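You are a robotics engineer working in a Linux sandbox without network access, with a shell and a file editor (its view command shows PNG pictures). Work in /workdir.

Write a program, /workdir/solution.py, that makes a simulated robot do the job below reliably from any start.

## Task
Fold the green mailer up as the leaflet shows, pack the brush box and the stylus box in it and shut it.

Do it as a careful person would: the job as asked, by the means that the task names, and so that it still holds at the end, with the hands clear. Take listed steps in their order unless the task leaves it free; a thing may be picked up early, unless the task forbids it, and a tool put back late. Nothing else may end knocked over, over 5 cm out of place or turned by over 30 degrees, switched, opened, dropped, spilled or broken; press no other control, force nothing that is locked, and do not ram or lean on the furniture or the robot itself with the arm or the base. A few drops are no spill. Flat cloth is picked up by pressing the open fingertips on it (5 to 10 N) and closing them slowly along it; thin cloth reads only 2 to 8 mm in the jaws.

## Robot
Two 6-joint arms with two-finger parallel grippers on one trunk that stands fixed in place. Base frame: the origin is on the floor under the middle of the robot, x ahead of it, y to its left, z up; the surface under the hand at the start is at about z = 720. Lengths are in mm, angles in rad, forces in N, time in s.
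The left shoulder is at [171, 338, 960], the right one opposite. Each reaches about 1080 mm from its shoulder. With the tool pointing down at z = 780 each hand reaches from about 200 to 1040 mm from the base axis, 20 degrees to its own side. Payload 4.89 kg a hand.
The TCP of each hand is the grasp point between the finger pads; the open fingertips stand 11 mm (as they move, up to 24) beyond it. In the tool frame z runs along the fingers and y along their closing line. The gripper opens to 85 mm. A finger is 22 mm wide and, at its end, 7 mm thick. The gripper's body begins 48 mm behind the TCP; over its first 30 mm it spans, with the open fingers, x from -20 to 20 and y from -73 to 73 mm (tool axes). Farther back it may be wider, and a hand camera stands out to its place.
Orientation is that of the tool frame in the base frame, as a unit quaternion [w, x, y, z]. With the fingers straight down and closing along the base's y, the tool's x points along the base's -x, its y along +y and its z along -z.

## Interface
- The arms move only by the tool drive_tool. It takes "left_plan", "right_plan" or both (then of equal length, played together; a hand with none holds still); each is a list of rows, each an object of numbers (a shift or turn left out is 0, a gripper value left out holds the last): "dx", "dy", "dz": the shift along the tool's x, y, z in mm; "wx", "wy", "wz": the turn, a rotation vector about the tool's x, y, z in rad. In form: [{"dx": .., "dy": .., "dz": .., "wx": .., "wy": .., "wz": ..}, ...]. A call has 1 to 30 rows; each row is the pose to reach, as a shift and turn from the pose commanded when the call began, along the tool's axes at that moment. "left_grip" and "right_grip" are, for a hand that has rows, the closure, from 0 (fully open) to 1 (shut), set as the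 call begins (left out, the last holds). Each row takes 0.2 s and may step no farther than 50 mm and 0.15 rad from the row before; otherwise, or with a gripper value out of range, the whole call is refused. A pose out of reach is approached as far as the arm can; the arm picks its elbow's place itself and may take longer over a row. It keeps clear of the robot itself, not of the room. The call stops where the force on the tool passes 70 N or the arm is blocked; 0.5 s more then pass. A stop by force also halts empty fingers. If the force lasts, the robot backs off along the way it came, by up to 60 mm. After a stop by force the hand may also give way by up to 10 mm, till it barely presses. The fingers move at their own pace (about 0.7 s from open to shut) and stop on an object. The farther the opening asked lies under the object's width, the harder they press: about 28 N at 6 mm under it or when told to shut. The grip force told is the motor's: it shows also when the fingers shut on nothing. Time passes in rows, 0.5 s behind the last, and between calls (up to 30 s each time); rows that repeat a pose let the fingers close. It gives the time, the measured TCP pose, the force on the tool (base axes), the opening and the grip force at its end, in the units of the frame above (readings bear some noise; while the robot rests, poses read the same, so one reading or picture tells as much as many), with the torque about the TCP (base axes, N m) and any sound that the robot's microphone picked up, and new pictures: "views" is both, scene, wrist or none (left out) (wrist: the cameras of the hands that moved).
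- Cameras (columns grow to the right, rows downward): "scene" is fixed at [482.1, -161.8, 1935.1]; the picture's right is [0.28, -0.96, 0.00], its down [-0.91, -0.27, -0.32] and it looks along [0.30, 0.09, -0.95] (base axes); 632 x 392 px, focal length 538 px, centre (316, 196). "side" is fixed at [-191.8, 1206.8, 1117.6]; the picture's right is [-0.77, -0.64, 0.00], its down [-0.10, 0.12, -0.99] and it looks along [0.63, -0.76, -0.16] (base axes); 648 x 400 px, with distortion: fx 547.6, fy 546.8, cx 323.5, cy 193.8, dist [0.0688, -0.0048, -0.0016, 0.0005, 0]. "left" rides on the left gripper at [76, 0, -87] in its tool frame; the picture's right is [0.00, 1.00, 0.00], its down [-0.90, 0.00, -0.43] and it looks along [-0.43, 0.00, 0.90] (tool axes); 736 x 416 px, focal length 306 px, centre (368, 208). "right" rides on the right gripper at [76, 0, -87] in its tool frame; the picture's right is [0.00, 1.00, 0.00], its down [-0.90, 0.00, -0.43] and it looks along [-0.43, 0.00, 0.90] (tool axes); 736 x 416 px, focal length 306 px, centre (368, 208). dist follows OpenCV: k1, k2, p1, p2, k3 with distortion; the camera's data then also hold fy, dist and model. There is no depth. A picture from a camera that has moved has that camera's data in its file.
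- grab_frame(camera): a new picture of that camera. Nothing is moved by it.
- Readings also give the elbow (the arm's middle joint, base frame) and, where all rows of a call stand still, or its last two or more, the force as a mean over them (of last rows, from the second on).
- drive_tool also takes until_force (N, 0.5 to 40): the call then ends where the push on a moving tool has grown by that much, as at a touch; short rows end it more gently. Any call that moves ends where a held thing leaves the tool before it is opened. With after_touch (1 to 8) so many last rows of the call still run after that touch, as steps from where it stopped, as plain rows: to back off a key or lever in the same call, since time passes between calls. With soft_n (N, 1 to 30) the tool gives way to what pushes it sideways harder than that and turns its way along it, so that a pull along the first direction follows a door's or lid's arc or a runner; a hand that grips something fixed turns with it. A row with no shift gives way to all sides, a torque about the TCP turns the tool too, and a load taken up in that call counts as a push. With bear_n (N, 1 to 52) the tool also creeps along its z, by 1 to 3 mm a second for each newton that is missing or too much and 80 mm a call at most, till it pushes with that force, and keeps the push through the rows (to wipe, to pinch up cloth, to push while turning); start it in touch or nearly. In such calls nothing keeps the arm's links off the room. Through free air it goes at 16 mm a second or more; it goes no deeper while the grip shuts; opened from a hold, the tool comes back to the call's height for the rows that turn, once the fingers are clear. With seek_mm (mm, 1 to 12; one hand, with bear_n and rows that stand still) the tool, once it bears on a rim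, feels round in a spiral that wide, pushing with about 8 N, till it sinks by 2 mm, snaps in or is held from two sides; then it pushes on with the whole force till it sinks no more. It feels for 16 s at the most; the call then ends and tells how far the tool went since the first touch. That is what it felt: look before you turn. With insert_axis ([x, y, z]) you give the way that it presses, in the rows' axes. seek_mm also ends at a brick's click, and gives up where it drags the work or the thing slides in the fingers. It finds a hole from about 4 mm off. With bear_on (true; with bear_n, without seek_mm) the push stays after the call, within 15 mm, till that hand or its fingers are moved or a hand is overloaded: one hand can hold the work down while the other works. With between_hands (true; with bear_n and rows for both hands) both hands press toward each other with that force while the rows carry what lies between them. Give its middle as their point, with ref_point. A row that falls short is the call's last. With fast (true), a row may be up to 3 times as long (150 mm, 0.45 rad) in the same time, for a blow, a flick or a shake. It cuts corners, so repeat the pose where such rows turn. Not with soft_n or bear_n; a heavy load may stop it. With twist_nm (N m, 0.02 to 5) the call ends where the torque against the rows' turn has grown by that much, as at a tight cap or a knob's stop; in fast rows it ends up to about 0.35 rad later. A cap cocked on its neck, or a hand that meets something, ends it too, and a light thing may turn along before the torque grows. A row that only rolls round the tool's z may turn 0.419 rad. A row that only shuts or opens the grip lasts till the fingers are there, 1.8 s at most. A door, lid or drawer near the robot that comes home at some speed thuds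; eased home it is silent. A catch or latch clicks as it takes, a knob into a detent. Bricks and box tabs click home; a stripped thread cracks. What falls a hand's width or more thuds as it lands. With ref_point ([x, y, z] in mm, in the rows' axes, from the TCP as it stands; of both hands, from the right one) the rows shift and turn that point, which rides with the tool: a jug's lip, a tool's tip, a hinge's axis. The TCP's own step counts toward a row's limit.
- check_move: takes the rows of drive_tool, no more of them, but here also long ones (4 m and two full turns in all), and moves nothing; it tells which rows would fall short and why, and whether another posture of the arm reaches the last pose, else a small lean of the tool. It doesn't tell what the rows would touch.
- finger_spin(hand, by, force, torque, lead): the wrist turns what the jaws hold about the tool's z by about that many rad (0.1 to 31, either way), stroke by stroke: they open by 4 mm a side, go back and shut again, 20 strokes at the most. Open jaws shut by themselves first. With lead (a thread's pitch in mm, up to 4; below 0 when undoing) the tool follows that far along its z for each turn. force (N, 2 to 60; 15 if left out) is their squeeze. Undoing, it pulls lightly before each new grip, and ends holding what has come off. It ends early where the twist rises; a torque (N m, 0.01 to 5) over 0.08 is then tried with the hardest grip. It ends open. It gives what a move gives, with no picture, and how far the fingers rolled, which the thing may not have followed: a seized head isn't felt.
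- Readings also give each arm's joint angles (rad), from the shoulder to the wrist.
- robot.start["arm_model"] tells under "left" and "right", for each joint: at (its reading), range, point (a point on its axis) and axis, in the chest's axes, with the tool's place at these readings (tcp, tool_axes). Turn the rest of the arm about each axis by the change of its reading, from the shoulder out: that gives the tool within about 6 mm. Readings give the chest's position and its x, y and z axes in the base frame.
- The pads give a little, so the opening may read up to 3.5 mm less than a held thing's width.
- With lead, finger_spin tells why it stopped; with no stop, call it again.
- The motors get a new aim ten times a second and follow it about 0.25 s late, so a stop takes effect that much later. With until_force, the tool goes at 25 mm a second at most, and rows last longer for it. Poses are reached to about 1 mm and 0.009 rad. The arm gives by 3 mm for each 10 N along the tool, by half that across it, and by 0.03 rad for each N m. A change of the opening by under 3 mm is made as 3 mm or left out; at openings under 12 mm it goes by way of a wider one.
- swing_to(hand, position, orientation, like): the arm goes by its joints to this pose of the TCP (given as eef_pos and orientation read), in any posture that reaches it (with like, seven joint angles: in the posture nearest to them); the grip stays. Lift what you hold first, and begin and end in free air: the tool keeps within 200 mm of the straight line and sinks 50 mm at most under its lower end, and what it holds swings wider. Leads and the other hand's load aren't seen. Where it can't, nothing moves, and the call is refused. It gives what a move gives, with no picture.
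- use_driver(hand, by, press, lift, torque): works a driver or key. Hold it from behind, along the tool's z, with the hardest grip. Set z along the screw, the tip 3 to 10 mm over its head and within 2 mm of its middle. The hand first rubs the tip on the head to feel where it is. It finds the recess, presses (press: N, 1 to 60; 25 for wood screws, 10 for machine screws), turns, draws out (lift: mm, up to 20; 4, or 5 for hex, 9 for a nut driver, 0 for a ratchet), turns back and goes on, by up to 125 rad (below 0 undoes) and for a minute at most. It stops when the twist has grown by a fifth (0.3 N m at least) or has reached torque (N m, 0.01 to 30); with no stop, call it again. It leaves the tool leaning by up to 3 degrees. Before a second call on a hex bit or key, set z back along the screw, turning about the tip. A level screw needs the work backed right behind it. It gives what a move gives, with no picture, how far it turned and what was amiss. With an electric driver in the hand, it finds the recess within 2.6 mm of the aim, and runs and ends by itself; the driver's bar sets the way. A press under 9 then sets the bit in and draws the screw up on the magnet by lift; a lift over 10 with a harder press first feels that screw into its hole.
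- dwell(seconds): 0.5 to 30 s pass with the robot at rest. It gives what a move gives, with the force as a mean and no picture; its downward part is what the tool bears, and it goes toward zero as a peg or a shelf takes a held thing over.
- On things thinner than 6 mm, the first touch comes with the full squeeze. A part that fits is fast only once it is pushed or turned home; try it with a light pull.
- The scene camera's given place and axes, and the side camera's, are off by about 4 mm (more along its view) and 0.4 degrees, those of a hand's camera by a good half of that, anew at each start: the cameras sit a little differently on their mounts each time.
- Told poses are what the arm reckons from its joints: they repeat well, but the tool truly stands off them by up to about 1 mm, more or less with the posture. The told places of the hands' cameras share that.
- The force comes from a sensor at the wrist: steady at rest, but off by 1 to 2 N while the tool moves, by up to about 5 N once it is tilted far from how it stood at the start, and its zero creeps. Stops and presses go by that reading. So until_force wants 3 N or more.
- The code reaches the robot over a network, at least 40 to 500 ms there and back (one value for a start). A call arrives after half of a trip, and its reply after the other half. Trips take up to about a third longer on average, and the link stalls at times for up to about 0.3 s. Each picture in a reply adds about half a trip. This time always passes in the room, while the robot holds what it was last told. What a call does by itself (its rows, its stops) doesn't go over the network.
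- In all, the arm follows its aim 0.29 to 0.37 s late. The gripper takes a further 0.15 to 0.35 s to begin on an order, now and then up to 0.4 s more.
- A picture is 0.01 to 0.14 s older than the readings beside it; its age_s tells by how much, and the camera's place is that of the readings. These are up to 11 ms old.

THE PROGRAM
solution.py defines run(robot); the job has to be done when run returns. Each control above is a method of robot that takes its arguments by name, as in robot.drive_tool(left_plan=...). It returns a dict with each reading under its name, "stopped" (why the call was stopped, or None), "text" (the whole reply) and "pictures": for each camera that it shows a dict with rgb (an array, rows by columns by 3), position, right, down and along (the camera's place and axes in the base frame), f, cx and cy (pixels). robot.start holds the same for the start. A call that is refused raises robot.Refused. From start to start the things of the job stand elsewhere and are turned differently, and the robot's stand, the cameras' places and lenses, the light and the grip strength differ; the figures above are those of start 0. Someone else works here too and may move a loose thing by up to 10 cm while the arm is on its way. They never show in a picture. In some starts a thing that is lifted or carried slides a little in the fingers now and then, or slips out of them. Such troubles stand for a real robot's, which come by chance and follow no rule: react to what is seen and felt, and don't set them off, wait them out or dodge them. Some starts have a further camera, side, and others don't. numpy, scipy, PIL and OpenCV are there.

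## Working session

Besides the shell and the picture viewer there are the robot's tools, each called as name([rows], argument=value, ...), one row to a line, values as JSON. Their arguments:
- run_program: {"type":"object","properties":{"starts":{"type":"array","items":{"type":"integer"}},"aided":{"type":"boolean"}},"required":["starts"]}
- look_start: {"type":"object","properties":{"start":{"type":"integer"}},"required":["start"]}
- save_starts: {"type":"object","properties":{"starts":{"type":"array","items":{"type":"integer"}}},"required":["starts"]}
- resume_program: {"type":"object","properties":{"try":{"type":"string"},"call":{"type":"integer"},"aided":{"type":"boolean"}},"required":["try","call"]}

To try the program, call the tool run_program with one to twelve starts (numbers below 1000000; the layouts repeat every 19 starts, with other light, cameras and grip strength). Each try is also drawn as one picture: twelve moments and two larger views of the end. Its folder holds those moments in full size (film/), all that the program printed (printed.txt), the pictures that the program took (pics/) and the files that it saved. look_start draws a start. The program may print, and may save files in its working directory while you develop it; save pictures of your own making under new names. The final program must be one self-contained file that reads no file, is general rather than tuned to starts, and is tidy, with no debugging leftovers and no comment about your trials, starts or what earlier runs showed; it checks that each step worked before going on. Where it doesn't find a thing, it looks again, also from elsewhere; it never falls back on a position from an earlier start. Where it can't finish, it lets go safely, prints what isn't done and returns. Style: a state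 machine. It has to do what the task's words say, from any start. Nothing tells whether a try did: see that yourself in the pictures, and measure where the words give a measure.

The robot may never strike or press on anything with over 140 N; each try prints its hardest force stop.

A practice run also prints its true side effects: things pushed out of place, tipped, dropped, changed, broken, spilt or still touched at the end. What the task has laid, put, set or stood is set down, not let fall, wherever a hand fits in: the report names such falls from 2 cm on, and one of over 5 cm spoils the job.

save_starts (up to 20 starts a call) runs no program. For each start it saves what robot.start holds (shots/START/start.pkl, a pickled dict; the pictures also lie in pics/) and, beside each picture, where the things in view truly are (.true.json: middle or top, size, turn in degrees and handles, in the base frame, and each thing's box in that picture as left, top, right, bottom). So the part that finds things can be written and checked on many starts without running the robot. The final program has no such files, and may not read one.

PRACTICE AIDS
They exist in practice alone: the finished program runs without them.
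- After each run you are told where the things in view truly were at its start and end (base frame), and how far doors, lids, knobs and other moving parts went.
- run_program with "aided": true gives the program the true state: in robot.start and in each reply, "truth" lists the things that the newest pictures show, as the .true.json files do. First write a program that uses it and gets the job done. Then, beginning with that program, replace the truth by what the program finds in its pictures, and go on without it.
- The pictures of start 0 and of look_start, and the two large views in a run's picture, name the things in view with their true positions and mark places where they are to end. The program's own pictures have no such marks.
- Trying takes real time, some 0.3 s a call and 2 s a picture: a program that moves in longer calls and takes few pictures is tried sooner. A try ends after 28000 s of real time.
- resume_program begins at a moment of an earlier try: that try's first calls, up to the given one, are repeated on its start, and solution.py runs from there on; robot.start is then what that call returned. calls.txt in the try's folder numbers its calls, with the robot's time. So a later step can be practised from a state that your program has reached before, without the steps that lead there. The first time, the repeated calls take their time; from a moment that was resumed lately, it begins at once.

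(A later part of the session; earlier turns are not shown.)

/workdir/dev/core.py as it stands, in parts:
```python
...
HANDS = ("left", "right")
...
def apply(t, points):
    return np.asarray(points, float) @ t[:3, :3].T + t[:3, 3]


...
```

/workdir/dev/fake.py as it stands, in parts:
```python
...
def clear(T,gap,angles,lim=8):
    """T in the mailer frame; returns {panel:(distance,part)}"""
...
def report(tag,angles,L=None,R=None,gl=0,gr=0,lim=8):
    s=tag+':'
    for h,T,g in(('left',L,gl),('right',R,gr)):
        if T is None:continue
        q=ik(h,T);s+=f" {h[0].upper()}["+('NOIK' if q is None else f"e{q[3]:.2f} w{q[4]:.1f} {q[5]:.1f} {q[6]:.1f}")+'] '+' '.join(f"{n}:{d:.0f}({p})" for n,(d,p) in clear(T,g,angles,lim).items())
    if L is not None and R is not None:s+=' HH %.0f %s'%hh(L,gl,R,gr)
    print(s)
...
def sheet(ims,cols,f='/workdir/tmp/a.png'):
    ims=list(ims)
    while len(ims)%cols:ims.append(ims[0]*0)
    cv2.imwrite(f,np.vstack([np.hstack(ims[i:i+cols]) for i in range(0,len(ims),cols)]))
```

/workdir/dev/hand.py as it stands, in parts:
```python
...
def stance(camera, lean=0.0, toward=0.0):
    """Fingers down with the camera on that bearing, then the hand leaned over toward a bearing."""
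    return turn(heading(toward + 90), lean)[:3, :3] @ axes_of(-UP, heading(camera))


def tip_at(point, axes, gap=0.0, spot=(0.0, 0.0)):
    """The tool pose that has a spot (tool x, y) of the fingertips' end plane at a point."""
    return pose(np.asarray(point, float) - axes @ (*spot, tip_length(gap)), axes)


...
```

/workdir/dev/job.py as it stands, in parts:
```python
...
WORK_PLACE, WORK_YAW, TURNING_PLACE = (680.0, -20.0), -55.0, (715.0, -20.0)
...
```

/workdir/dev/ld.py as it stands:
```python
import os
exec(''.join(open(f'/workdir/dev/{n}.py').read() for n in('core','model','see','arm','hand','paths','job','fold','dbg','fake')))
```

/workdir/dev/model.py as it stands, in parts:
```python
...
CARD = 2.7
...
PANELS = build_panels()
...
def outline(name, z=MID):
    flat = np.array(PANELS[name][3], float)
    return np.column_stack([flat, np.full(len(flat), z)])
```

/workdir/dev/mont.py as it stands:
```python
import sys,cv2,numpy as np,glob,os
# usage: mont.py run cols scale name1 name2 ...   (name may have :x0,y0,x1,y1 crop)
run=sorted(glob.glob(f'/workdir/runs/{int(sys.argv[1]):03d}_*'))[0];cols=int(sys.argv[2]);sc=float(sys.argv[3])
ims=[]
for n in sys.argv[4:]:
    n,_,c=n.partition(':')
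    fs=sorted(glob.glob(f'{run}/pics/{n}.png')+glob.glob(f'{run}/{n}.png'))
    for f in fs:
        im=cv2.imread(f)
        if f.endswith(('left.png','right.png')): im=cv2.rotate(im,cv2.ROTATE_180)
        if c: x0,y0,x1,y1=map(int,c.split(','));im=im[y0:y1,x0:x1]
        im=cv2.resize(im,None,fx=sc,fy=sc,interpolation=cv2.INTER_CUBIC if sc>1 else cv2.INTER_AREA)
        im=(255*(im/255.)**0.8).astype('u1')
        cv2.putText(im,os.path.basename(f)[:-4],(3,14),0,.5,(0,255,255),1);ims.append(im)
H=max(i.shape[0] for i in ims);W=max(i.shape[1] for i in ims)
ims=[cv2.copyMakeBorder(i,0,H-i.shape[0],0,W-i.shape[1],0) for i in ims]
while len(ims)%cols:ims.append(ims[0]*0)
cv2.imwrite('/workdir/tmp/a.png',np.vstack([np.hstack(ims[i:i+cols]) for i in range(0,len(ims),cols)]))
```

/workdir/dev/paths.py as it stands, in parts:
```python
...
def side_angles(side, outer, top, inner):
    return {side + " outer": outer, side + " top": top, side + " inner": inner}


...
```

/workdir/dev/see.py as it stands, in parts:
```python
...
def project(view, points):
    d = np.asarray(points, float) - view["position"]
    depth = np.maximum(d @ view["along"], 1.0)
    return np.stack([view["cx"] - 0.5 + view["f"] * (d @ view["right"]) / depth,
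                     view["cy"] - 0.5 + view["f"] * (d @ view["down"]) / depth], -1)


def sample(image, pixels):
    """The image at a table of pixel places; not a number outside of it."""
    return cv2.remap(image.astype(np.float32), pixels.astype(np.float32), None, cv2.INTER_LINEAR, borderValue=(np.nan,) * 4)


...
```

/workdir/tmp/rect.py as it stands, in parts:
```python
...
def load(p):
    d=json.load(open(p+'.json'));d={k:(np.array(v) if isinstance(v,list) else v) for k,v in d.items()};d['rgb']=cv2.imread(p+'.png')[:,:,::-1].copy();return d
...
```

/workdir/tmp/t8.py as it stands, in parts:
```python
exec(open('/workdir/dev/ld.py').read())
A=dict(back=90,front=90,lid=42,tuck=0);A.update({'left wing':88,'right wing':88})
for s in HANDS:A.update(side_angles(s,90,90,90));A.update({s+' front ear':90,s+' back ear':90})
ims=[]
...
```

resume_program(try="031_start7", call=255, aided=true)

```text
start 7: the program ran to its end; ended at 672 s after 37 calls; force stops 0; side effects: none; picture: runs/034_start7/film.png
truly, at the start (base frame, mm): green mailer middle [826.0, -2.0, 721.0], turned 91.0 degrees; brush box middle [947.0, -244.0, 729.0], turned 63.0 degrees; green mailer inside top [822.0, -2.0, 723.0], turned 91.0 degrees; stylus box middle [931.0, 276.0, 729.0], turned -68.0 degrees; green mailer left lid wing middle [667.0, -102.0, 721.0], turned to 0.0 degrees (shut 90.0, open 0.0); green mailer left inner wall middle [828.0, -183.0, 721.0], turned to -0.0 degrees (shut 90.0, open 0.0); green mailer left back ear middle [748.0, -110.0, 721.0], turned to 0.0 degrees (shut 90.0, open 0.0); green mailer left wall top middle [827.0, -152.0, 721.0], turned to -0.0 degrees (shut 90.0, open 0.0); green mailer left outer wall middle [827.0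, -119.0, 721.0], turned to -0.0 degrees (shut 90.0, open 0.0); green mailer right lid wing middle [665.0, 94.0, 721.0], turned to 0.0 degrees (shut 90.0, open 0.0); green mailer right inner wall middle [823.0, 180.0, 721.0], turned to -0.0 degrees (shut 90.0, open 0.0); green mailer lid middle [666.0, -4.0, 721.0], turned to -0.0 degrees (shut 90.0, open 0.0); green mailer right back ear middle [745.0, 105.0, 721.0], turned to 0.0 degrees (shut 90.0, open 0.0); green mailer tuck flap middle [591.0, -5.0, 721.0], turned to -0.0 degrees (shut 90.0, open 0.0); green mailer right wall top middle [824.0, 148.0, 721.0], turned to -0.0 degrees (shut 90.0, open 0.0); green mailer back wall middle [745.0, -3.0, 721.0], turned to -0.0 degrees (shut 90.0, open 0.0)
truly, at the end (base frame, mm): green mailer middle [681.0, -17.0, 721.0], turned -53.0 degrees; brush box middle [947.0, -244.0, 729.0], turned 63.0 degrees; stylus box middle [931.0, 276.0, 729.0], turned -68.0 degrees; green mailer left wall top middle [629.0, 51.0, 779.0], turned to 92.8 degrees (shut 90.0, open 0.0); green mailer right wall top middle [732.0, -84.0, 780.0], turned to 89.1 degrees (shut 90.0, open 0.0); green mailer left lid wing middle [634.0, 45.0, 756.0], turned to 88.9 degrees (shut 90.0, open 0.0); green mailer right lid wing middle [728.0, -77.0, 756.0], turned to 88.9 degrees (shut 90.0, open 0.0); green mailer lid middle [681.0, -16.0, 777.0], turned to 91.5 degrees (shut 90.0, open 0.0); green mailer left outer wall middle [627.0, 54.0, 751.0], turned to 89.5 degrees (shut 90.0, open 0.0); green mailer left inner wall middle [631.0, 48.0, 751.0], turned to 86.5 degrees (shut 90.0, open 0.0); green mailer right outer wall middle [734.0, -87.0, 751.0], turned to 89.5 degrees (shut 90.0, open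 0.0); green mailer right inner wall middle [730.0, -81.0, 751.0], turned to 90.2 degrees (shut 90.0, open 0.0); green mailer front wall middle [639.0, -48.0, 750.0], turned to 89.3 degrees (shut 90.0, open 0.0); green mailer tuck flap middle [642.0, -46.0, 749.0], turned to 88.0 degrees (shut 90.0, open 0.0); green mailer back wall middle [721.0, 14.0, 751.0], turned to 91.2 degrees (shut 90.0, open 0.0)
truly, parts that move: green mailer left lid wing turns from 90 (shut) to 0 (open) degrees: 0 at the start, 0 to 88.9 on the way, 88.9 at the end; green mailer left inner wall turns from 90 (shut) to 0 (open) degrees: -0 at the start, -0 to 86.5 on the way, 86.5 at the end; green mailer left back ear turns from 90 (shut) to 0 (open) degrees: 0 at the start, 0 to 0 on the way, 0 at the end; green mailer left wall top turns from 90 (shut) to 0 (open) degrees: -0 at the start, -0 to 92.8 on the way, 92.8 at the end; green mailer left outer wall turns from 90 (shut) to 0 (open) degrees: -0 at the start, -0 to 89.5 on the way, 89.5 at the end; green mailer right lid wing turns from 90 (shut) to 0 (open) degrees: 0 at the start, 0 to 88.9 on the way, 88.9 at the end; green mailer right inner wall turns from 90 (shut) to 0 (open) degrees: -0 at the start, -0 to 90.2 on the way, 90.2 at the end; green mailer lid turns from 90 (shut) to 0 (open) degrees: -0 at the start, -0 to 91.5 on the way, 91.5 at the end
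 -2.8  1.3] g0.0
[606] : R p[ -3.  -74.2  96.8] f[ 0.5 -2.8  1.3] g0.0
       M[681, -16, 721] yaw-52 t0 F=90 B=91 lid=40 tuck=84 lw=87 rw=87
[607] t100: L p[-0.2 52.6 40.8] f[-1.6  3.8  3.5] g70.4 R p[ -3.3 -60.4  80.1] f[ 0.1 -3.1  1. ] g0.0
[607] : R p[ -3.3 -60.4  80.1] f[ 0.1 -3.1  1. ] g0.0
       M[681, -16, 721] yaw-53 t0 F=90 B=91 lid=39 tuck=103 lw=87 rw=87
[609] t112: L p[ 0.  52.6 40.3] f[-1.4  3.5  3.1] g70.4 R p[ -2.  -49.3  72.4] f[ 0.7 -3.2  0.2] g0.0
[609] : R p[ -2.  -49.3  72.4] f[ 0.7 -3.2  0.2] g0.0
       M[681, -16, 722] yaw-52 t0 F=90 B=91 lid=39 tuck=115 lw=87 rw=87
      off right [ 0.7 -1.3 -0.2] [ 0.2 -0.  -0.2]
[621] look 0.63 F=90.1(-0.1) B=90.8(-0.4) lid=35.8(+0.5) tuck=66.4(-1.6) lo=89.5(+1.2) lt=92.8(-2.8) lw=86.2(+1.8) ro=89.5(+0.3) rt=89.1(+0.9) ri=90.2(-0.2) rw=86.3(-3.1) x=680.0(-0.8) y=-16.9(-0.8) yaw=-52.5(-0.1)
[627] tucked: L p[ 0.4 57.6 40.1] f[-1.4  3.3  2.5] g70.1 R p[ -0.3  -7.1 116.6] f[ 0.4 -3.1  1.4] g34.4
[627] : R p[ -0.3  -7.1 116.6] f[ 0.4 -3.1  1.4] g34.4
       M[681, -16, 722] yaw-53 t0 F=90 B=91 lid=36 tuck=110 lw=86 rw=86
[630] entered: L p[ 0.5 57.2 39.9] f[-1.2  2.1  2.3] g70.1 R p[ -0.7 -27.6  78.4] f[ 0.8 -2.1  1.3] g34.7
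[630] : R p[ -0.7 -27.6  78.4] f[ 0.8 -2.1  1.3] g34.7
       M[681, -16, 721] yaw-53 t0 F=90 B=91 lid=64 tuck=110 lw=88 rw=88
      off right [0.2 0.8 0.7] [ 0.1 -0.1 -0. ]
[633] look 0.48 F=90.0(+1.9) B=91.2(+0.9) lid=62.1(-33.4) tuck=105.7(-38.5) lo=89.5(+0.4) lt=92.8(+0.0) lw=88.2(-2.0) ro=89.5(+0.5) rt=89.1(-0.0) ri=90.2(+0.0) rw=88.2(-2.0) x=680.0(-0.7) y=-17.2(-0.4) yaw=-52.5(-0.4)
[638] shut: L p[ 0.  56.7 39.9] f[-1.2  1.   1.9] g70.1 R p[ -0.6 -35.1  62. ] f[ 0.5 -0.9  2.8] g0.0
[638] : R p[ -0.6 -35.1  62. ] f[ 0.5 -0.9  2.8] g0.0
       M[681, -17, 721] yaw-53 t0 F=89 B=91 lid=88 tuck=92 lw=89 rw=89
[640] home: L p[ 0.  56.7 39.9] f[-1.1  1.1  1.9] g70.1 R p[ -0.4 -34.9  56.5] f[ 0.1 -1.   4.9] g0.0
[640] : R p[ -0.4 -34.9  56.5] f[ 0.1 -1.   4.9] g0.0
       M[681, -17, 721] yaw-53 t0 F=89 B=91 lid=92 tuck=88 lw=89 rw=89
      off left [-0.5 -0.  -0.4] [-0.4 -0.1  0.1]
      off right [-0.2  0.7  0.7] [ 0.2 -0.1  0.2]
[651] look 0.78 F=89.3(+3.1) B=91.2(-0.7) lid=91.5(-1.5) tuck=88.0(+0.0) lo=89.5(+1.2) lt=92.8(+0.3) li=86.5(+3.5) lw=88.9(-0.7) ro=89.5(+0.6) rt=89.1(+0.1) ri=90.2(+0.0) rw=88.9(-0.7) x=680.7(-0.4) y=-16.8(-0.3) yaw=-52.5(-0.6)
[672] : R p[105.5 -29.1 290.2] f[ 0.7 -0.6 -1.1] g0.0
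       M[681, -17, 721] yaw-53 t0 F=89 B=91 lid=92 tuck=88 lw=89 rw=89
```

```bash
cd /workdir/runs/034_start7; head -22 printed.txt | grep -v '^\[...\] :' | cut -c1-160; python3 /workdir/dev/mont.py 34 2 0.9 '*_right' | head
```

```text
[595] near: L p[-0.5 62.9 39.7] f[-1.4  0.7  2.2] g70.1 R p[ -2.7 -73.  176.9] f[-0.  -0.7  0.4] g0.0
[596] butted: L p[-0.1 55.8 40. ] f[ 0.9 11.7 -1.2] g70.4 R p[ -3.2 -62.2 172.5] f[ -0.3 -11.   11.9] g0.0
       M[683, -14, 722] yaw-52 t1 F=90 B=91 lid=40 lw=87 rw=87
[598] t12: L p[-0.2 55.9 39.9] f[ 0.7 11.6 -0.9] g70.4 R p[ -3.2 -73.3 159.9] f[ -1.4 -12.5  12.9] g0.0
       M[683, -14, 722] yaw-52 t0 F=90 B=91 lid=42 tuck=15 lw=88 rw=88
[600] t24: L p[-0.2 56.  40. ] f[ 0.  11.2 -0.4] g70.4 R p[ -3.  -78.  148.1] f[-0.8 -9.5  7.5] g0.0
       M[683, -15, 722] yaw-52 t0 F=90 B=91 lid=41 tuck=32 lw=87 rw=87
[601] t36: L p[-0.3 54.4 40.3] f[-1.2  7.8  1.4] g70.1 R p[ -2.7 -80.1 136.9] f[-0.9 -6.4  4.2] g0.0
       M[682, -15, 721] yaw-52 t0 F=90 B=91 lid=39 tuck=48 lw=87 rw=87
[602] t48: L p[-0.3 53.8 40.5] f[-1.9  6.5  2.6] g70.1 R p[ -3.2 -81.2 125.4] f[-0.3 -5.5  3.1] g0.0
       M[682, -16, 722] yaw-52 t0 F=90 B=91 lid=39 tuck=58 lw=87 rw=87
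[604] t60: L p[-0.2 53.3 40.9] f[-1.5  4.9  2.9] g70.1 R p[ -3.1 -80.3 114.1] f[ 0.8 -3.   2.8] g0.0
       M[682, -16, 721] yaw-52 t0 F=90 B=91 lid=40 tuck=68 lw=87 rw=87
[606] t80: L p[-0.3 52.9 40.9] f[-1.7  4.   2.9] g70.4 R p[ -3.  -74.2  96.8] f[ 0.5 -2.8  1.3] g0.0
       M[681, -16, 721] yaw-52 t0 F=90 B=91 lid=40 tuck=84 lw=87 rw=87
```

View /workdir/tmp/a.png

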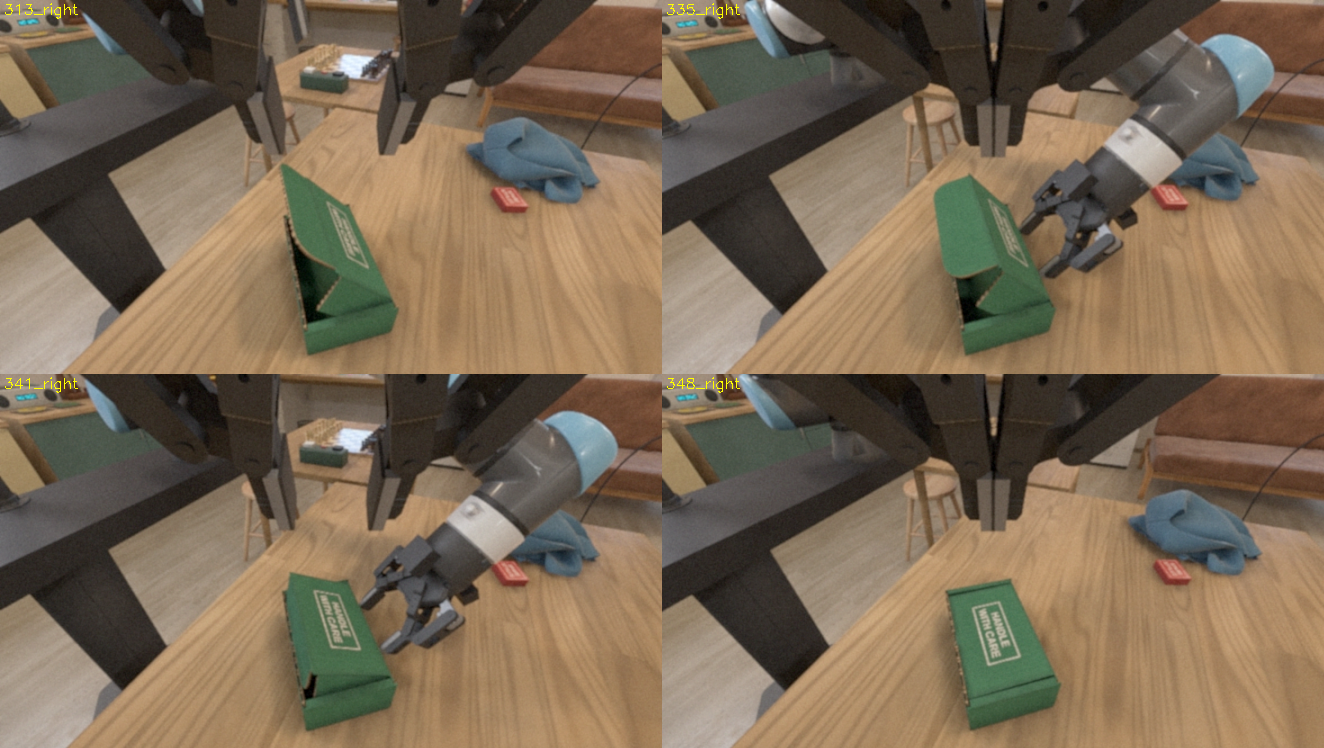

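```bash
cd /workdir
python3 - <<'E'
import json,cv2,numpy as np,glob
ims=[]
for s in range(19):
    T=json.load(open(glob.glob(f'shots/{s}/pics/*scene.true.json')[0]));im=cv2.imread(glob.glob(f'shots/{s}/pics/*scene.png')[0])
    if isinstance(T,dict):T=T.get('things',T)
    row=[]
    for n in('brush box','stylus box'):
        t=[x for x in T if x['name']==n]
        if not t: row.append(np.zeros((160,160,3),'u1'));print(s,n,'missing');continue
        t=t[0]
        if s==0:print(t)
        b=[v for k,v in t.items() if 'box' in k or 'pic' in k][0];cx,cy=int((b[0]+b[2])/2),int((b[1]+b[3])/2)
        p=cv2.copyMakeBorder(im,40,40,40,40,0);row.append(cv2.resize(p[cy:cy+80,cx:cx+80],None,fx=2,fy=2,interpolation=cv2.INTER_CUBIC))
        print(s,n[:5],t['centre'],t['yaw'],t.get('size'),end=' | ')
    print();ims.append(np.hstack(row))
ims.append(ims[0]*0)
cv2.imwrite('tmp/a.png',np.vstack([np.hstack(ims[i:i+4]) for i in range(0,20,4)]))
E
```

```text
{'name': 'brush box', 'centre': [906.0, -216.0, 729.0], 'size': [105.0, 36.0, 18.0], 'yaw': -166.0, 'tilt': 0, 'foot_top_z': [720.0, 738.0], 'box': [380, 180, 397, 225]}
0 brush [906.0, -216.0, 729.0] -166.0 [105.0, 36.0, 18.0] | {'name': 'stylus box', 'centre': [938.0, 320.0, 729.0], 'size': [55.0, 42.0, 18.0], 'yaw': -123.0, 'tilt': 0, 'foot_top_z': [720.0, 738.0], 'box': [165, 117, 193, 146]}
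0 stylu [938.0, 320.0, 729.0] -123.0 [55.0, 42.0, 18.0] | 
1 brush [874.0, -218.0, 729.0] 16.0 [105.0, 36.0, 18.0] | 1 stylu [871.0, 349.0, 729.0] -108.0 [55.0, 42.0, 18.0] | 
2 brush [864.0, -417.0, 729.0] 142.0 [105.0, 36.0, 18.0] | 2 stylu [833.0, 150.0, 729.0] -57.0 [55.0, 42.0, 18.0] | 
3 brush [1020.0, -311.0, 729.0] 168.0 [105.0, 36.0, 18.0] | 3 stylu [1010.0, 267.0, 729.0] -70.0 [55.0, 42.0, 18.0] | 
4 brush [901.0, -335.0, 729.0] -25.0 [105.0, 36.0, 18.0] | 4 stylu [900.0, 218.0, 729.0] -83.0 [55.0, 42.0, 18.0] | 
5 brush [909.0, -337.0, 729.0] -155.0 [105.0, 36.0, 18.0] | 5 stylu [881.0, 214.0, 729.0] -87.0 [55.0, 42.0, 18.0] | 
6 brush [919.0, -265.0, 729.0] -69.0 [105.0, 36.0, 18.0] | 6 stylu [931.0, 275.0, 729.0] -87.0 [55.0, 42.0, 18.0] | 
7 brush [947.0, -244.0, 729.0] 63.0 [105.0, 36.0, 18.0] | 7 stylu [931.0, 276.0, 729.0] -68.0 [55.0, 42.0, 18.0] | 
8 brush [912.0, -349.0, 729.0] -154.0 [105.0, 36.0, 18.0] | 8 stylu [888.0, 258.0, 729.0] -71.0 [55.0, 42.0, 18.0] | 
9 brush [853.0, -400.0, 729.0] -111.0 [105.0, 36.0, 18.0] | 9 stylu [813.0, 160.0, 729.0] -89.0 [55.0, 42.0, 18.0] | 
10 brush [1008.0, -207.0, 729.0] -90.0 [105.0, 36.0, 18.0] | 10 stylu [940.0, 312.0, 729.0] -119.0 [55.0, 42.0, 18.0] | 
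11 brush [855.0, -270.0, 729.0] 71.0 [105.0, 36.0, 18.0] | 11 stylu [830.0, 330.0, 729.0] -107.0 [55.0, 42.0, 18.0] | 
12 brush [920.0, -356.0, 729.0] 96.0 [105.0, 36.0, 18.0] | 12 stylu [930.0, 267.0, 729.0] -86.0 [55.0, 42.0, 18.0] | 
13 brush [867.0, -259.0, 729.0] -18.0 [105.0, 36.0, 18.0] | 13 stylu [857.0, 323.0, 729.0] -98.0 [55.0, 42.0, 18.0] | 
14 brush [911.0, -320.0, 729.0] 73.0 [105.0, 36.0, 18.0] | 14 stylu [949.0, 271.0, 729.0] -107.0 [55.0, 42.0, 18.0] | 
15 brush [921.0, -234.0, 729.0] 63.0 [105.0, 36.0, 18.0] | 15 stylu [918.0, 222.0, 729.0] -69.0 [55.0, 42.0, 18.0] | 
16 brush [955.0, -315.0, 729.0] 36.0 [105.0, 36.0, 18.0] | 16 stylu [956.0, 313.0, 729.0] -115.0 [55.0, 42.0, 18.0] | 
17 brush [861.0, -274.0, 729.0] -119.0 [105.0, 36.0, 18.0] | 17 stylu [783.0, 275.0, 729.0] -60.0 [55.0, 42.0, 18.0] | 
18 brush [913.0, -414.0, 729.0] -40.0 [105.0, 36.0, 18.0] | 18 stylu [867.0, 187.0, 729.0] -86.0 [55.0, 42.0, 18.0] | 
```

View /workdir/tmp/a.png

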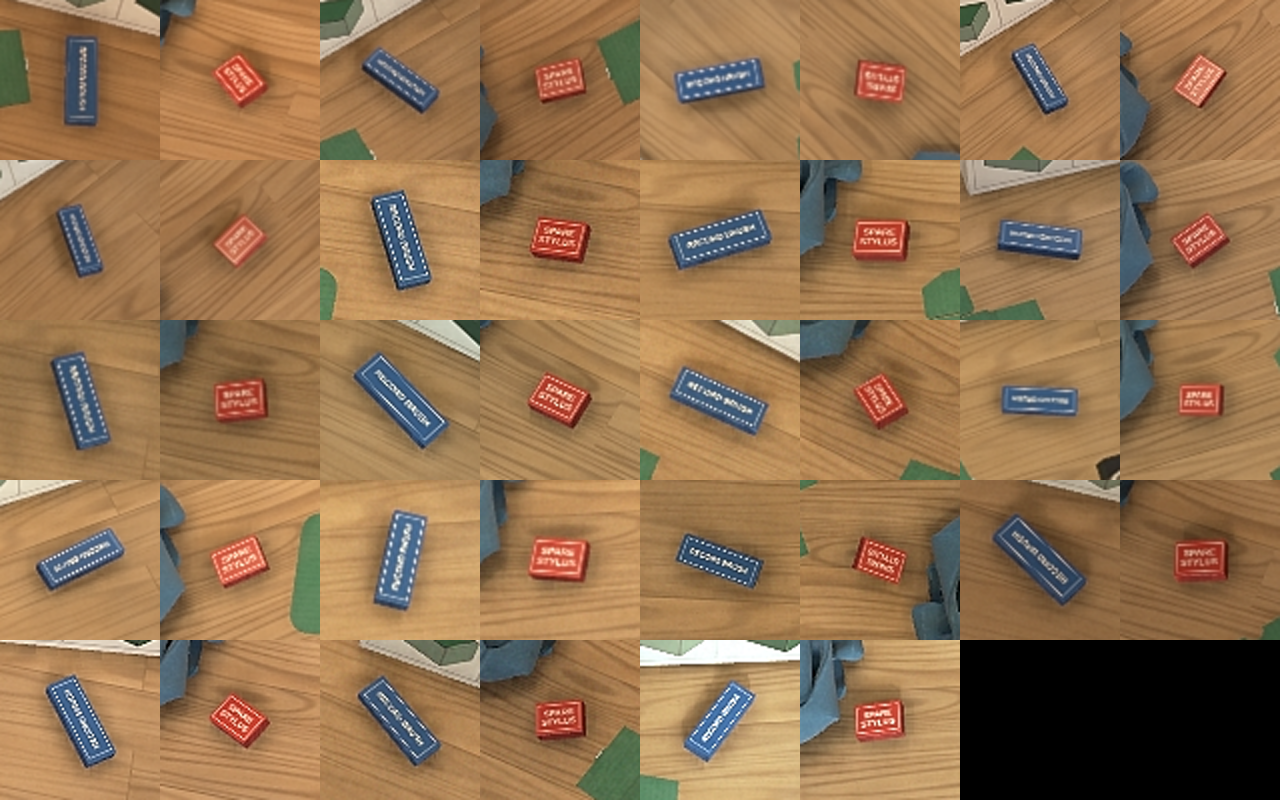

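```bash
cd /workdir; cat > tmp/plan.py <<'E'
exec(open('/workdir/dev/ld.py').read())
import json,glob
ims=[];c=4.0
for s in range(19):
    S=pickle.load(open(f'/workdir/shots/{s}/start.pkl','rb'));v=S['pictures']['scene']
    x,y=np.meshgrid(np.arange(1300,300,-c),np.arange(660,-660,-c),indexing='ij')
    im=np.nan_to_num(sample(v['rgb'],project(v,np.stack([x,y,np.full_like(x,720)],-1)))).astype('u1')[...,::-1].copy()
    px=lambda p:np.round(np.c_[(660-p[:,1])/c,(1300-p[:,0])/c]).astype('i4')
    for n in PANELS:cv2.polylines(im,[px(apply(WORK,outline(n)))],1,(0,255,255),1)
    for p in((620,330),(660,-400)):cv2.circle(im,tuple(px(np.array([p]))[0].tolist()),12,(255,0,255),1)
    cv2.circle(im,tuple(px(np.array([TURNING_PLACE]))[0].tolist()),int(266/c),(255,255,255),1)
    cv2.putText(im,str(s),(3,16),0,.6,(0,255,255),2);ims.append(im)
sheet(ims,4)
E
python3 tmp/plan.py
```

```text
(no output)
```

View /workdir/tmp/a.png

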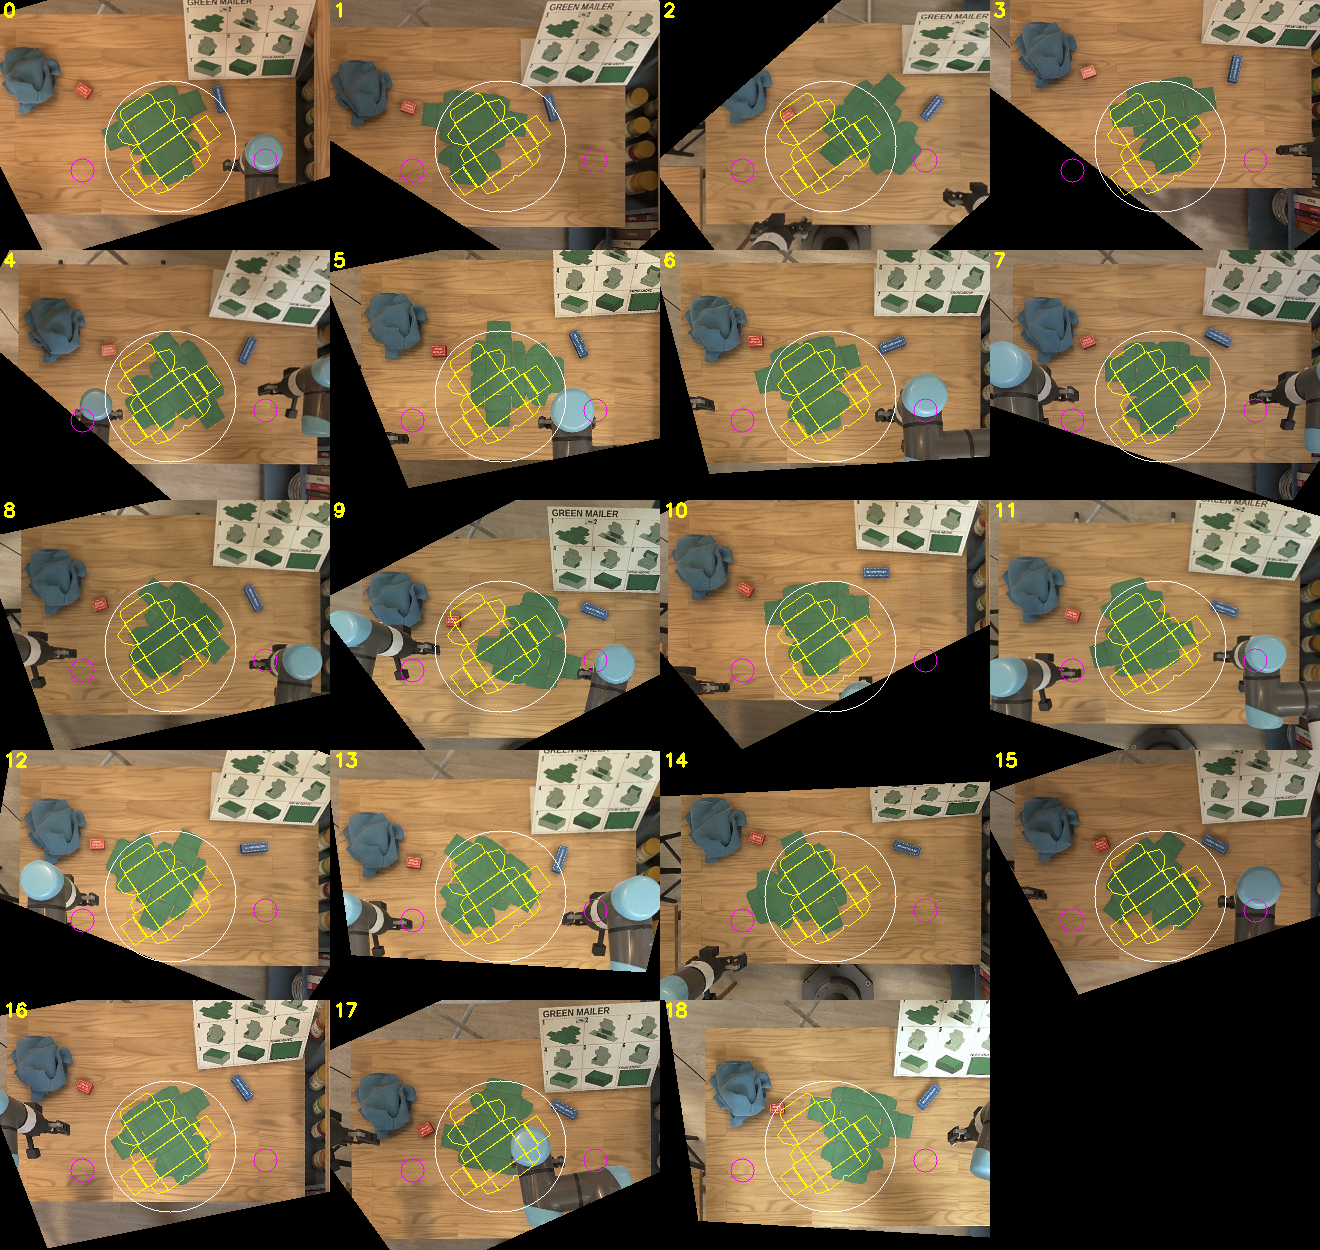

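```bash
cd /workdir; cat > tmp/t9.py <<'E'
exec(open('/workdir/dev/ld.py').read())
A=dict(back=90,front=90,tuck=0)
for s in HANDS:A.update(side_angles(s,90,90,90));A.update({s+' front ear':90,s+' back ear':90})
def hold(y,lean,w,cam,depth=12):
    ax=stance(cam,lean,-90)
    zc=CARD+9*math.cos(math.radians(lean))+w/2*math.sin(math.radians(abs(lean)))
    return np.array([0,y,zc])+ax[:,2]*(depth-9),ax
for lid in(-20,-10,0,6,12):
    a=dict(A,lid=lid);best=[]
    for lean in(0,5,10,15,20,25,30):
        o=[]
        for y in range(-10,30,3):
            p,ax=hold(y,lean,36,0);T=tip_at(p,ax,36)
            c={}
            for g in(36,44):
                for k,v in clear(T,g,a,30).items():
                    if k not in('floor','table'):c[k]=min(c.get(k,99),v[0])
            o.append((round(min(c.values()),1),y))
        best.append((lean,max(o)))
    print('brush lid',lid,best)
for lid in(-10,0,12):
    a=dict(A,lid=lid)
    for cam in(-90,):
      for lean in(0,8):
        for y in(-22,-13):
            p,ax=hold(y,lean,42,cam);T=tip_at(p,ax,55);report(f'stylus lid{lid} cam{cam} lean{lean} y{y}',a,T,None,63,0,20)
E
python3 tmp/t9.py
```

```text
brush lid -20 [(0, (np.float64(0.0), 29)), (5, (np.float64(0.0), 29)), (10, (np.float64(0.4), 11)), (15, (np.float64(1.2), 17)), (20, (np.float64(0.0), 29)), (25, (np.float64(0.0), 29)), (30, (np.float64(0.0), 29))]
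brush lid -10 [(0, (np.float64(0.0), 29)), (5, (np.float64(0.0), 29)), (10, (np.float64(0.0), 29)), (15, (np.float64(0.7), 14)), (20, (np.float64(0.0), 29)), (25, (np.float64(0.0), 29)), (30, (np.float64(0.0), 29))]
brush lid 0 [(0, (np.float64(0.0), 29)), (5, (np.float64(0.0), 29)), (10, (np.float64(0.0), 29)), (15, (np.float64(0.0), 29)), (20, (np.float64(0.0), 29)), (25, (np.float64(0.0), 29)), (30, (np.float64(0.0), 29))]
brush lid 6 [(0, (np.float64(0.0), 29)), (5, (np.float64(0.0), 29)), (10, (np.float64(0.0), 29)), (15, (np.float64(0.0), 29)), (20, (np.float64(0.0), 29)), (25, (np.float64(0.0), 29)), (30, (np.float64(0.0), 29))]
brush lid 12 [(0, (np.float64(0.0), 29)), (5, (np.float64(0.0), 29)), (10, (np.float64(0.0), 29)), (15, (np.float64(0.0), 29)), (20, (np.float64(0.0), 29)), (25, (np.float64(0.0), 29)), (30, (np.float64(0.0), 29))]
stylus lid-10 cam-90 lean0 y-22: L[e1.34 w2.2 1.6 1.1] table:10(pad) floor:8(pad) front:8(inlink) left inner:19(foll+link) right inner:19(foll+link)
stylus lid-10 cam-90 lean0 y-13: L[e1.32 w2.2 1.6 1.1] table:10(pad) floor:8(pad) front:17(inlink) lid:13(block) left inner:19(foll+link) right inner:19(foll+link)
stylus lid-10 cam-90 lean8 y-22: L[e1.38 w2.3 1.7 1.1] table:12(pad) floor:9(pad) front:2(inlink) left inner:19(foll+link) right inner:19(foll+link)
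stylus lid-10 cam-90 lean8 y-13: L[e1.37 w2.3 1.7 1.1] table:12(pad) floor:9(pad) front:11(inlink) left inner:19(foll+link) right inner:19(foll+link)
stylus lid0 cam-90 lean0 y-22: L[e1.34 w2.2 1.6 1.1] table:10(pad) floor:8(pad) front:8(inlink) lid:13(block) tuck:14(block) left inner:19(foll+link) right inner:19(foll+link)
stylus lid0 cam-90 lean0 y-13: L[e1.32 w2.2 1.6 1.1] table:10(pad) floor:8(pad) front:17(inlink) lid:4(block) tuck:7(block) left inner:19(foll+link) right inner:19(foll+link)
stylus lid0 cam-90 lean8 y-22: L[e1.38 w2.3 1.7 1.1] table:12(pad) floor:9(pad) front:2(inlink) left inner:19(foll+link) right inner:19(foll+link)
stylus lid0 cam-90 lean8 y-13: L[e1.37 w2.3 1.7 1.1] table:12(pad) floor:9(pad) front:11(inlink) lid:19(block) left inner:19(foll+link) right inner:19(foll+link)
stylus lid12 cam-90 lean0 y-22: L[e1.34 w2.2 1.6 1.1] table:10(pad) floor:8(pad) front:8(inlink) lid:0(block) tuck:3(body) left inner:19(foll+link) right inner:19(foll+link)
stylus lid12 cam-90 lean0 y-13: L[e1.32 w2.2 1.6 1.1] table:10(pad) floor:8(pad) front:17(inlink) lid:0(block) tuck:0(body) left inner:19(foll+link) right inner:19(foll+link)
stylus lid12 cam-90 lean8 y-22: L[e1.38 w2.3 1.7 1.1] table:12(pad) floor:9(pad) front:2(inlink) lid:12(block) tuck:11(block) left inner:19(foll+link) right inner:19(foll+link)
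stylus lid12 cam-90 lean8 y-13: L[e1.37 w2.3 1.7 1.1] table:12(pad) floor:9(pad) front:11(inlink) lid:3(block) tuck:2(block) left inner:19(foll+link) right inner:19(foll+link)
```

```bash
cd /workdir; cat > tmp/t9.py <<'E'
exec(open('/workdir/dev/ld.py').read())
A=dict(back=90,front=90,tuck=0)
for s in HANDS:A.update(side_angles(s,90,90,90));A.update({s+' front ear':90,s+' back ear':90})
def hold(y,lean,w,cam,drop,depth=12):
    ax=stance(cam,lean,-90)
    zc=CARD+drop+9*math.cos(math.radians(lean))+w/2*math.sin(math.radians(abs(lean)))
    return np.array([0,y,zc])+ax[:,2]*(depth-9),ax
for lid in(-15,-28):
  for drop in(2,6,10):
    a=dict(A,lid=lid);best=[]
    for lean in(0,6,12,18,24):
        o=[]
        for y in range(-10+lean,8+lean,2):
            p,ax=hold(y,lean,36,0,drop);T=tip_at(p,ax,36)
            c={}
            for g in(36,42):
                for k,v in clear(T,g,a,30).items():
                    if k not in('floor','table'):c[k]=min(c.get(k,99),v[0])
            o.append((float(round(min(c.values()),1)),y))
        best.append((lean,max(o)))
    print('brush lid',lid,'drop',drop,best)
E
python3 tmp/t9.py
```

```text
brush lid -15 drop 2 [(0, (0.1, -4)), (6, (0.7, 6)), (12, (1.7, 12)), (18, (1.9, 18)), (24, (0.0, 30))]
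brush lid -15 drop 6 [(0, (1.9, -6)), (6, (3.1, 4)), (12, (2.0, 12)), (18, (2.0, 16)), (24, (0.9, 20))]
brush lid -15 drop 10 [(0, (4.1, -6)), (6, (5.1, 2)), (12, (4.2, 12)), (18, (2.0, 16)), (24, (1.7, 20))]
brush lid -28 drop 2 [(0, (1.8, -2)), (6, (1.5, 6)), (12, (3.6, 14)), (18, (1.9, 18)), (24, (0.0, 30))]
brush lid -28 drop 6 [(0, (3.7, -2)), (6, (4.3, 6)), (12, (3.9, 14)), (18, (2.0, 16)), (24, (0.9, 20))]
brush lid -28 drop 10 [(0, (6.2, -4)), (6, (6.4, 6)), (12, (5.0, 12)), (18, (2.0, 16)), (24, (1.7, 20))]
```

```bash
cd /workdir; cut -c1-220 runs/009_start3/printed.txt | head -30; cut -c1-200 runs/009_start7/printed.txt | head -20; python3 - <<'E'
import json,glob
for s in (0,3,17):
    T=json.load(open(glob.glob(f'shots/{s}/pics/*scene.true.json')[0]))
    if isinstance(T,dict):T=T.get('things',T)
    print([ (x['name'],x['centre'],x.get('size'),x.get('yaw')) for x in T if 'mailer ' not in x['name']])
E
```

```text
hover 0.576171875 {'x': 872.0455796761222, 'y': -28.196367716003174, 'z': 720.0, 'yaw': 100.21824808110813}
[13] caged: L p[786.1 104.4 720. ] f[-0.6 -0.2  0.7] g0.0 R p[ 957.8 -160.9  720.4] f[ 0.5 -0.8  2.1] g0.0
[21] moved: L p[862.9  34.9 722.8] f[-2.6  3.2  8.6] g0.0 R p[567.4 -74.2 722.9] f[ 0.7 -2.2  7.9] g0.0
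Traceback (most recent call last):
  File "solution.py", line 636, in run
    while not g.shift_blank(): pass
              ~~~~~~~~~~~~~^^
  File "solution.py", line 569, in shift_blank
    self.travel(**{h: [raised(self.aim[h], max(0, 830 - tip_of(self.aim[h])[2])), self.cage_pose(h, self.floor(), corners[h], 8, 110)] for h in HANDS},
                                                                                  ~~~~~~~~~~~~~~^^^^^^^^^^^^^^^^^^^^^^^^^^^^^^^^^^^^^
  File "solution.py", line 546, in cage_pose
    return self.within_reach(hand, lambda lean, toward: standing(x, y, (self.level[hand] or TABLE) + height, stance(camera, lean, toward)))
           ~~~~~~~~~~~~~~~~~^^^^^^^^^^^^^^^^^^^^^^^^^^^^^^^^^^^^^^^^^^^^^^^^^^^^^^^^^^^^^^^^^^^^^^^^^^^^^^^^^^^^^^^^^^^^^^^^^^^^^^^^^^^^^^^
  File "solution.py", line 530, in within_reach
    raise Trouble("a place is out of the %s hand's reach" % hand)
<run_path>.Trouble: a place is out of the right hand's reach
hover 0.5477386934673367 {'x': 826.6915912624996, 'y': -0.26960495231205284, 'z': 720.0, 'yaw': 90.18180833904773}
[14] caged: L p[765.  145.5 719.8] f[-1.  -0.7  1.2] g0.0 R p[ 887.6 -145.8  719. ] f[-0.3 -0.1 -0.1] g0.0
[23] moved: L p[863.2  33.4 719.8] f[-0.3  0.1  0.5] g0.0 R p[565.9 -73.3 719.4] f[ 0.8 -2.3  3.1] g0.0
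hover 0.4832 {'x': 709.2332361770511, 'y': -18.29669563358712, 'z': 720.0, 'yaw': -2.924792186575285}
[35] caged: L p[566.5  50.1 719.7] f[-1.   0.7  2.5] g0.0 R p[851.4 -87.1 719. ] f[ 0.7 -0.6 -0.1] g0.0
[39] moved: L p[646.6 134.8 719.8] f[ 0.7 -0.1  0.1] g0.0 R p[ 713.6 -174.6  719.1] f[ 2.2 -0.2  2.4] g0.0
[44] cal: L p[767.9 115.4 839.8] f[-0.5  0.  -0.4] g0.0 R p[ 624.4 -131.8  840.1] f[ 0.8  0.2 -0.2] g0.0
      M[685, -15, 722] yaw-53 t0 F=-0 B=-0 lfe=0 rfe=0 lbe=0 lo=-0 ro=-0 rt=0 lid=0 tuck=0 lw=0 rw=0
[47] cal: L p[615.2 105.9 839.8] f[ 0.4 -0.6 -0.2] g0.0 R p[ 776.7 -123.7  840.2] f[ 0.  -0.1 -0.1] g0.0
      M[685, -15, 722] yaw-53 t0 B=-0 lfe=0 rfe=0 lbe=0 rbe=0 lo=-0 ro=-0 lt=0 rt=0 li=0 ri=0 lw=0
[50] cal: L p[565.4  21.1 840. ] f[ 0.2 -0.5  0. ] g0.0 R p[849.3 -35.  840. ] f[ 0.1 -0.1 -0.1] g0.0
      M[685, -15, 722] yaw-53 t0 F=-0 B=-0 lfe=0 rbe=0 lo=-0 ro=-0 lt=0 rt=0 li=0 ri=0 lid=0 rw=0
cal 0.6350762527233116 {'x': 685.4862578271486, 'y': -16.230726206025818, 'z': 719.3300561234905, 'yaw': -53.32965788178791, ('left', 0): -1.0716477614943503, ('left', 1): 1.4801905773745654, ('left',
{'left': np.float64(719.7768891414953), 'right': np.float64(718.8832231054857)}
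[('green mailer', [826.0, 44.0, 721.0], [176.0, 103.0, 3.0], 113.0), ('brush box', [906.0, -216.0, 729.0], [105.0, 36.0, 18.0], -166.0), ('stylus box', [938.0, 320.0, 729.0], [55.0, 42.0, 18.0], -123.0), ('sandwich press switch', [770.0, -659.0, 928.0], None, None)]
[('green mailer', [872.0, -28.0, 721.0], [176.0, 103.0, 3.0], 100.0), ('brush box', [1020.0, -311.0, 729.0], [105.0, 36.0, 18.0], 168.0), ('stylus box', [1010.0, 267.0, 729.0], [55.0, 42.0, 18.0], -70.0)]
[('green mailer', [726.0, 7.0, 721.0], [176.0, 103.0, 3.0], -101.0), ('brush box', [861.0, -274.0, 729.0], [105.0, 36.0, 18.0], -119.0), ('stylus box', [783.0, 275.0, 729.0], [55.0, 42.0, 18.0], -60.0), ('blue shorts', [876.0, 433.0, 752.0], None, None)]
```

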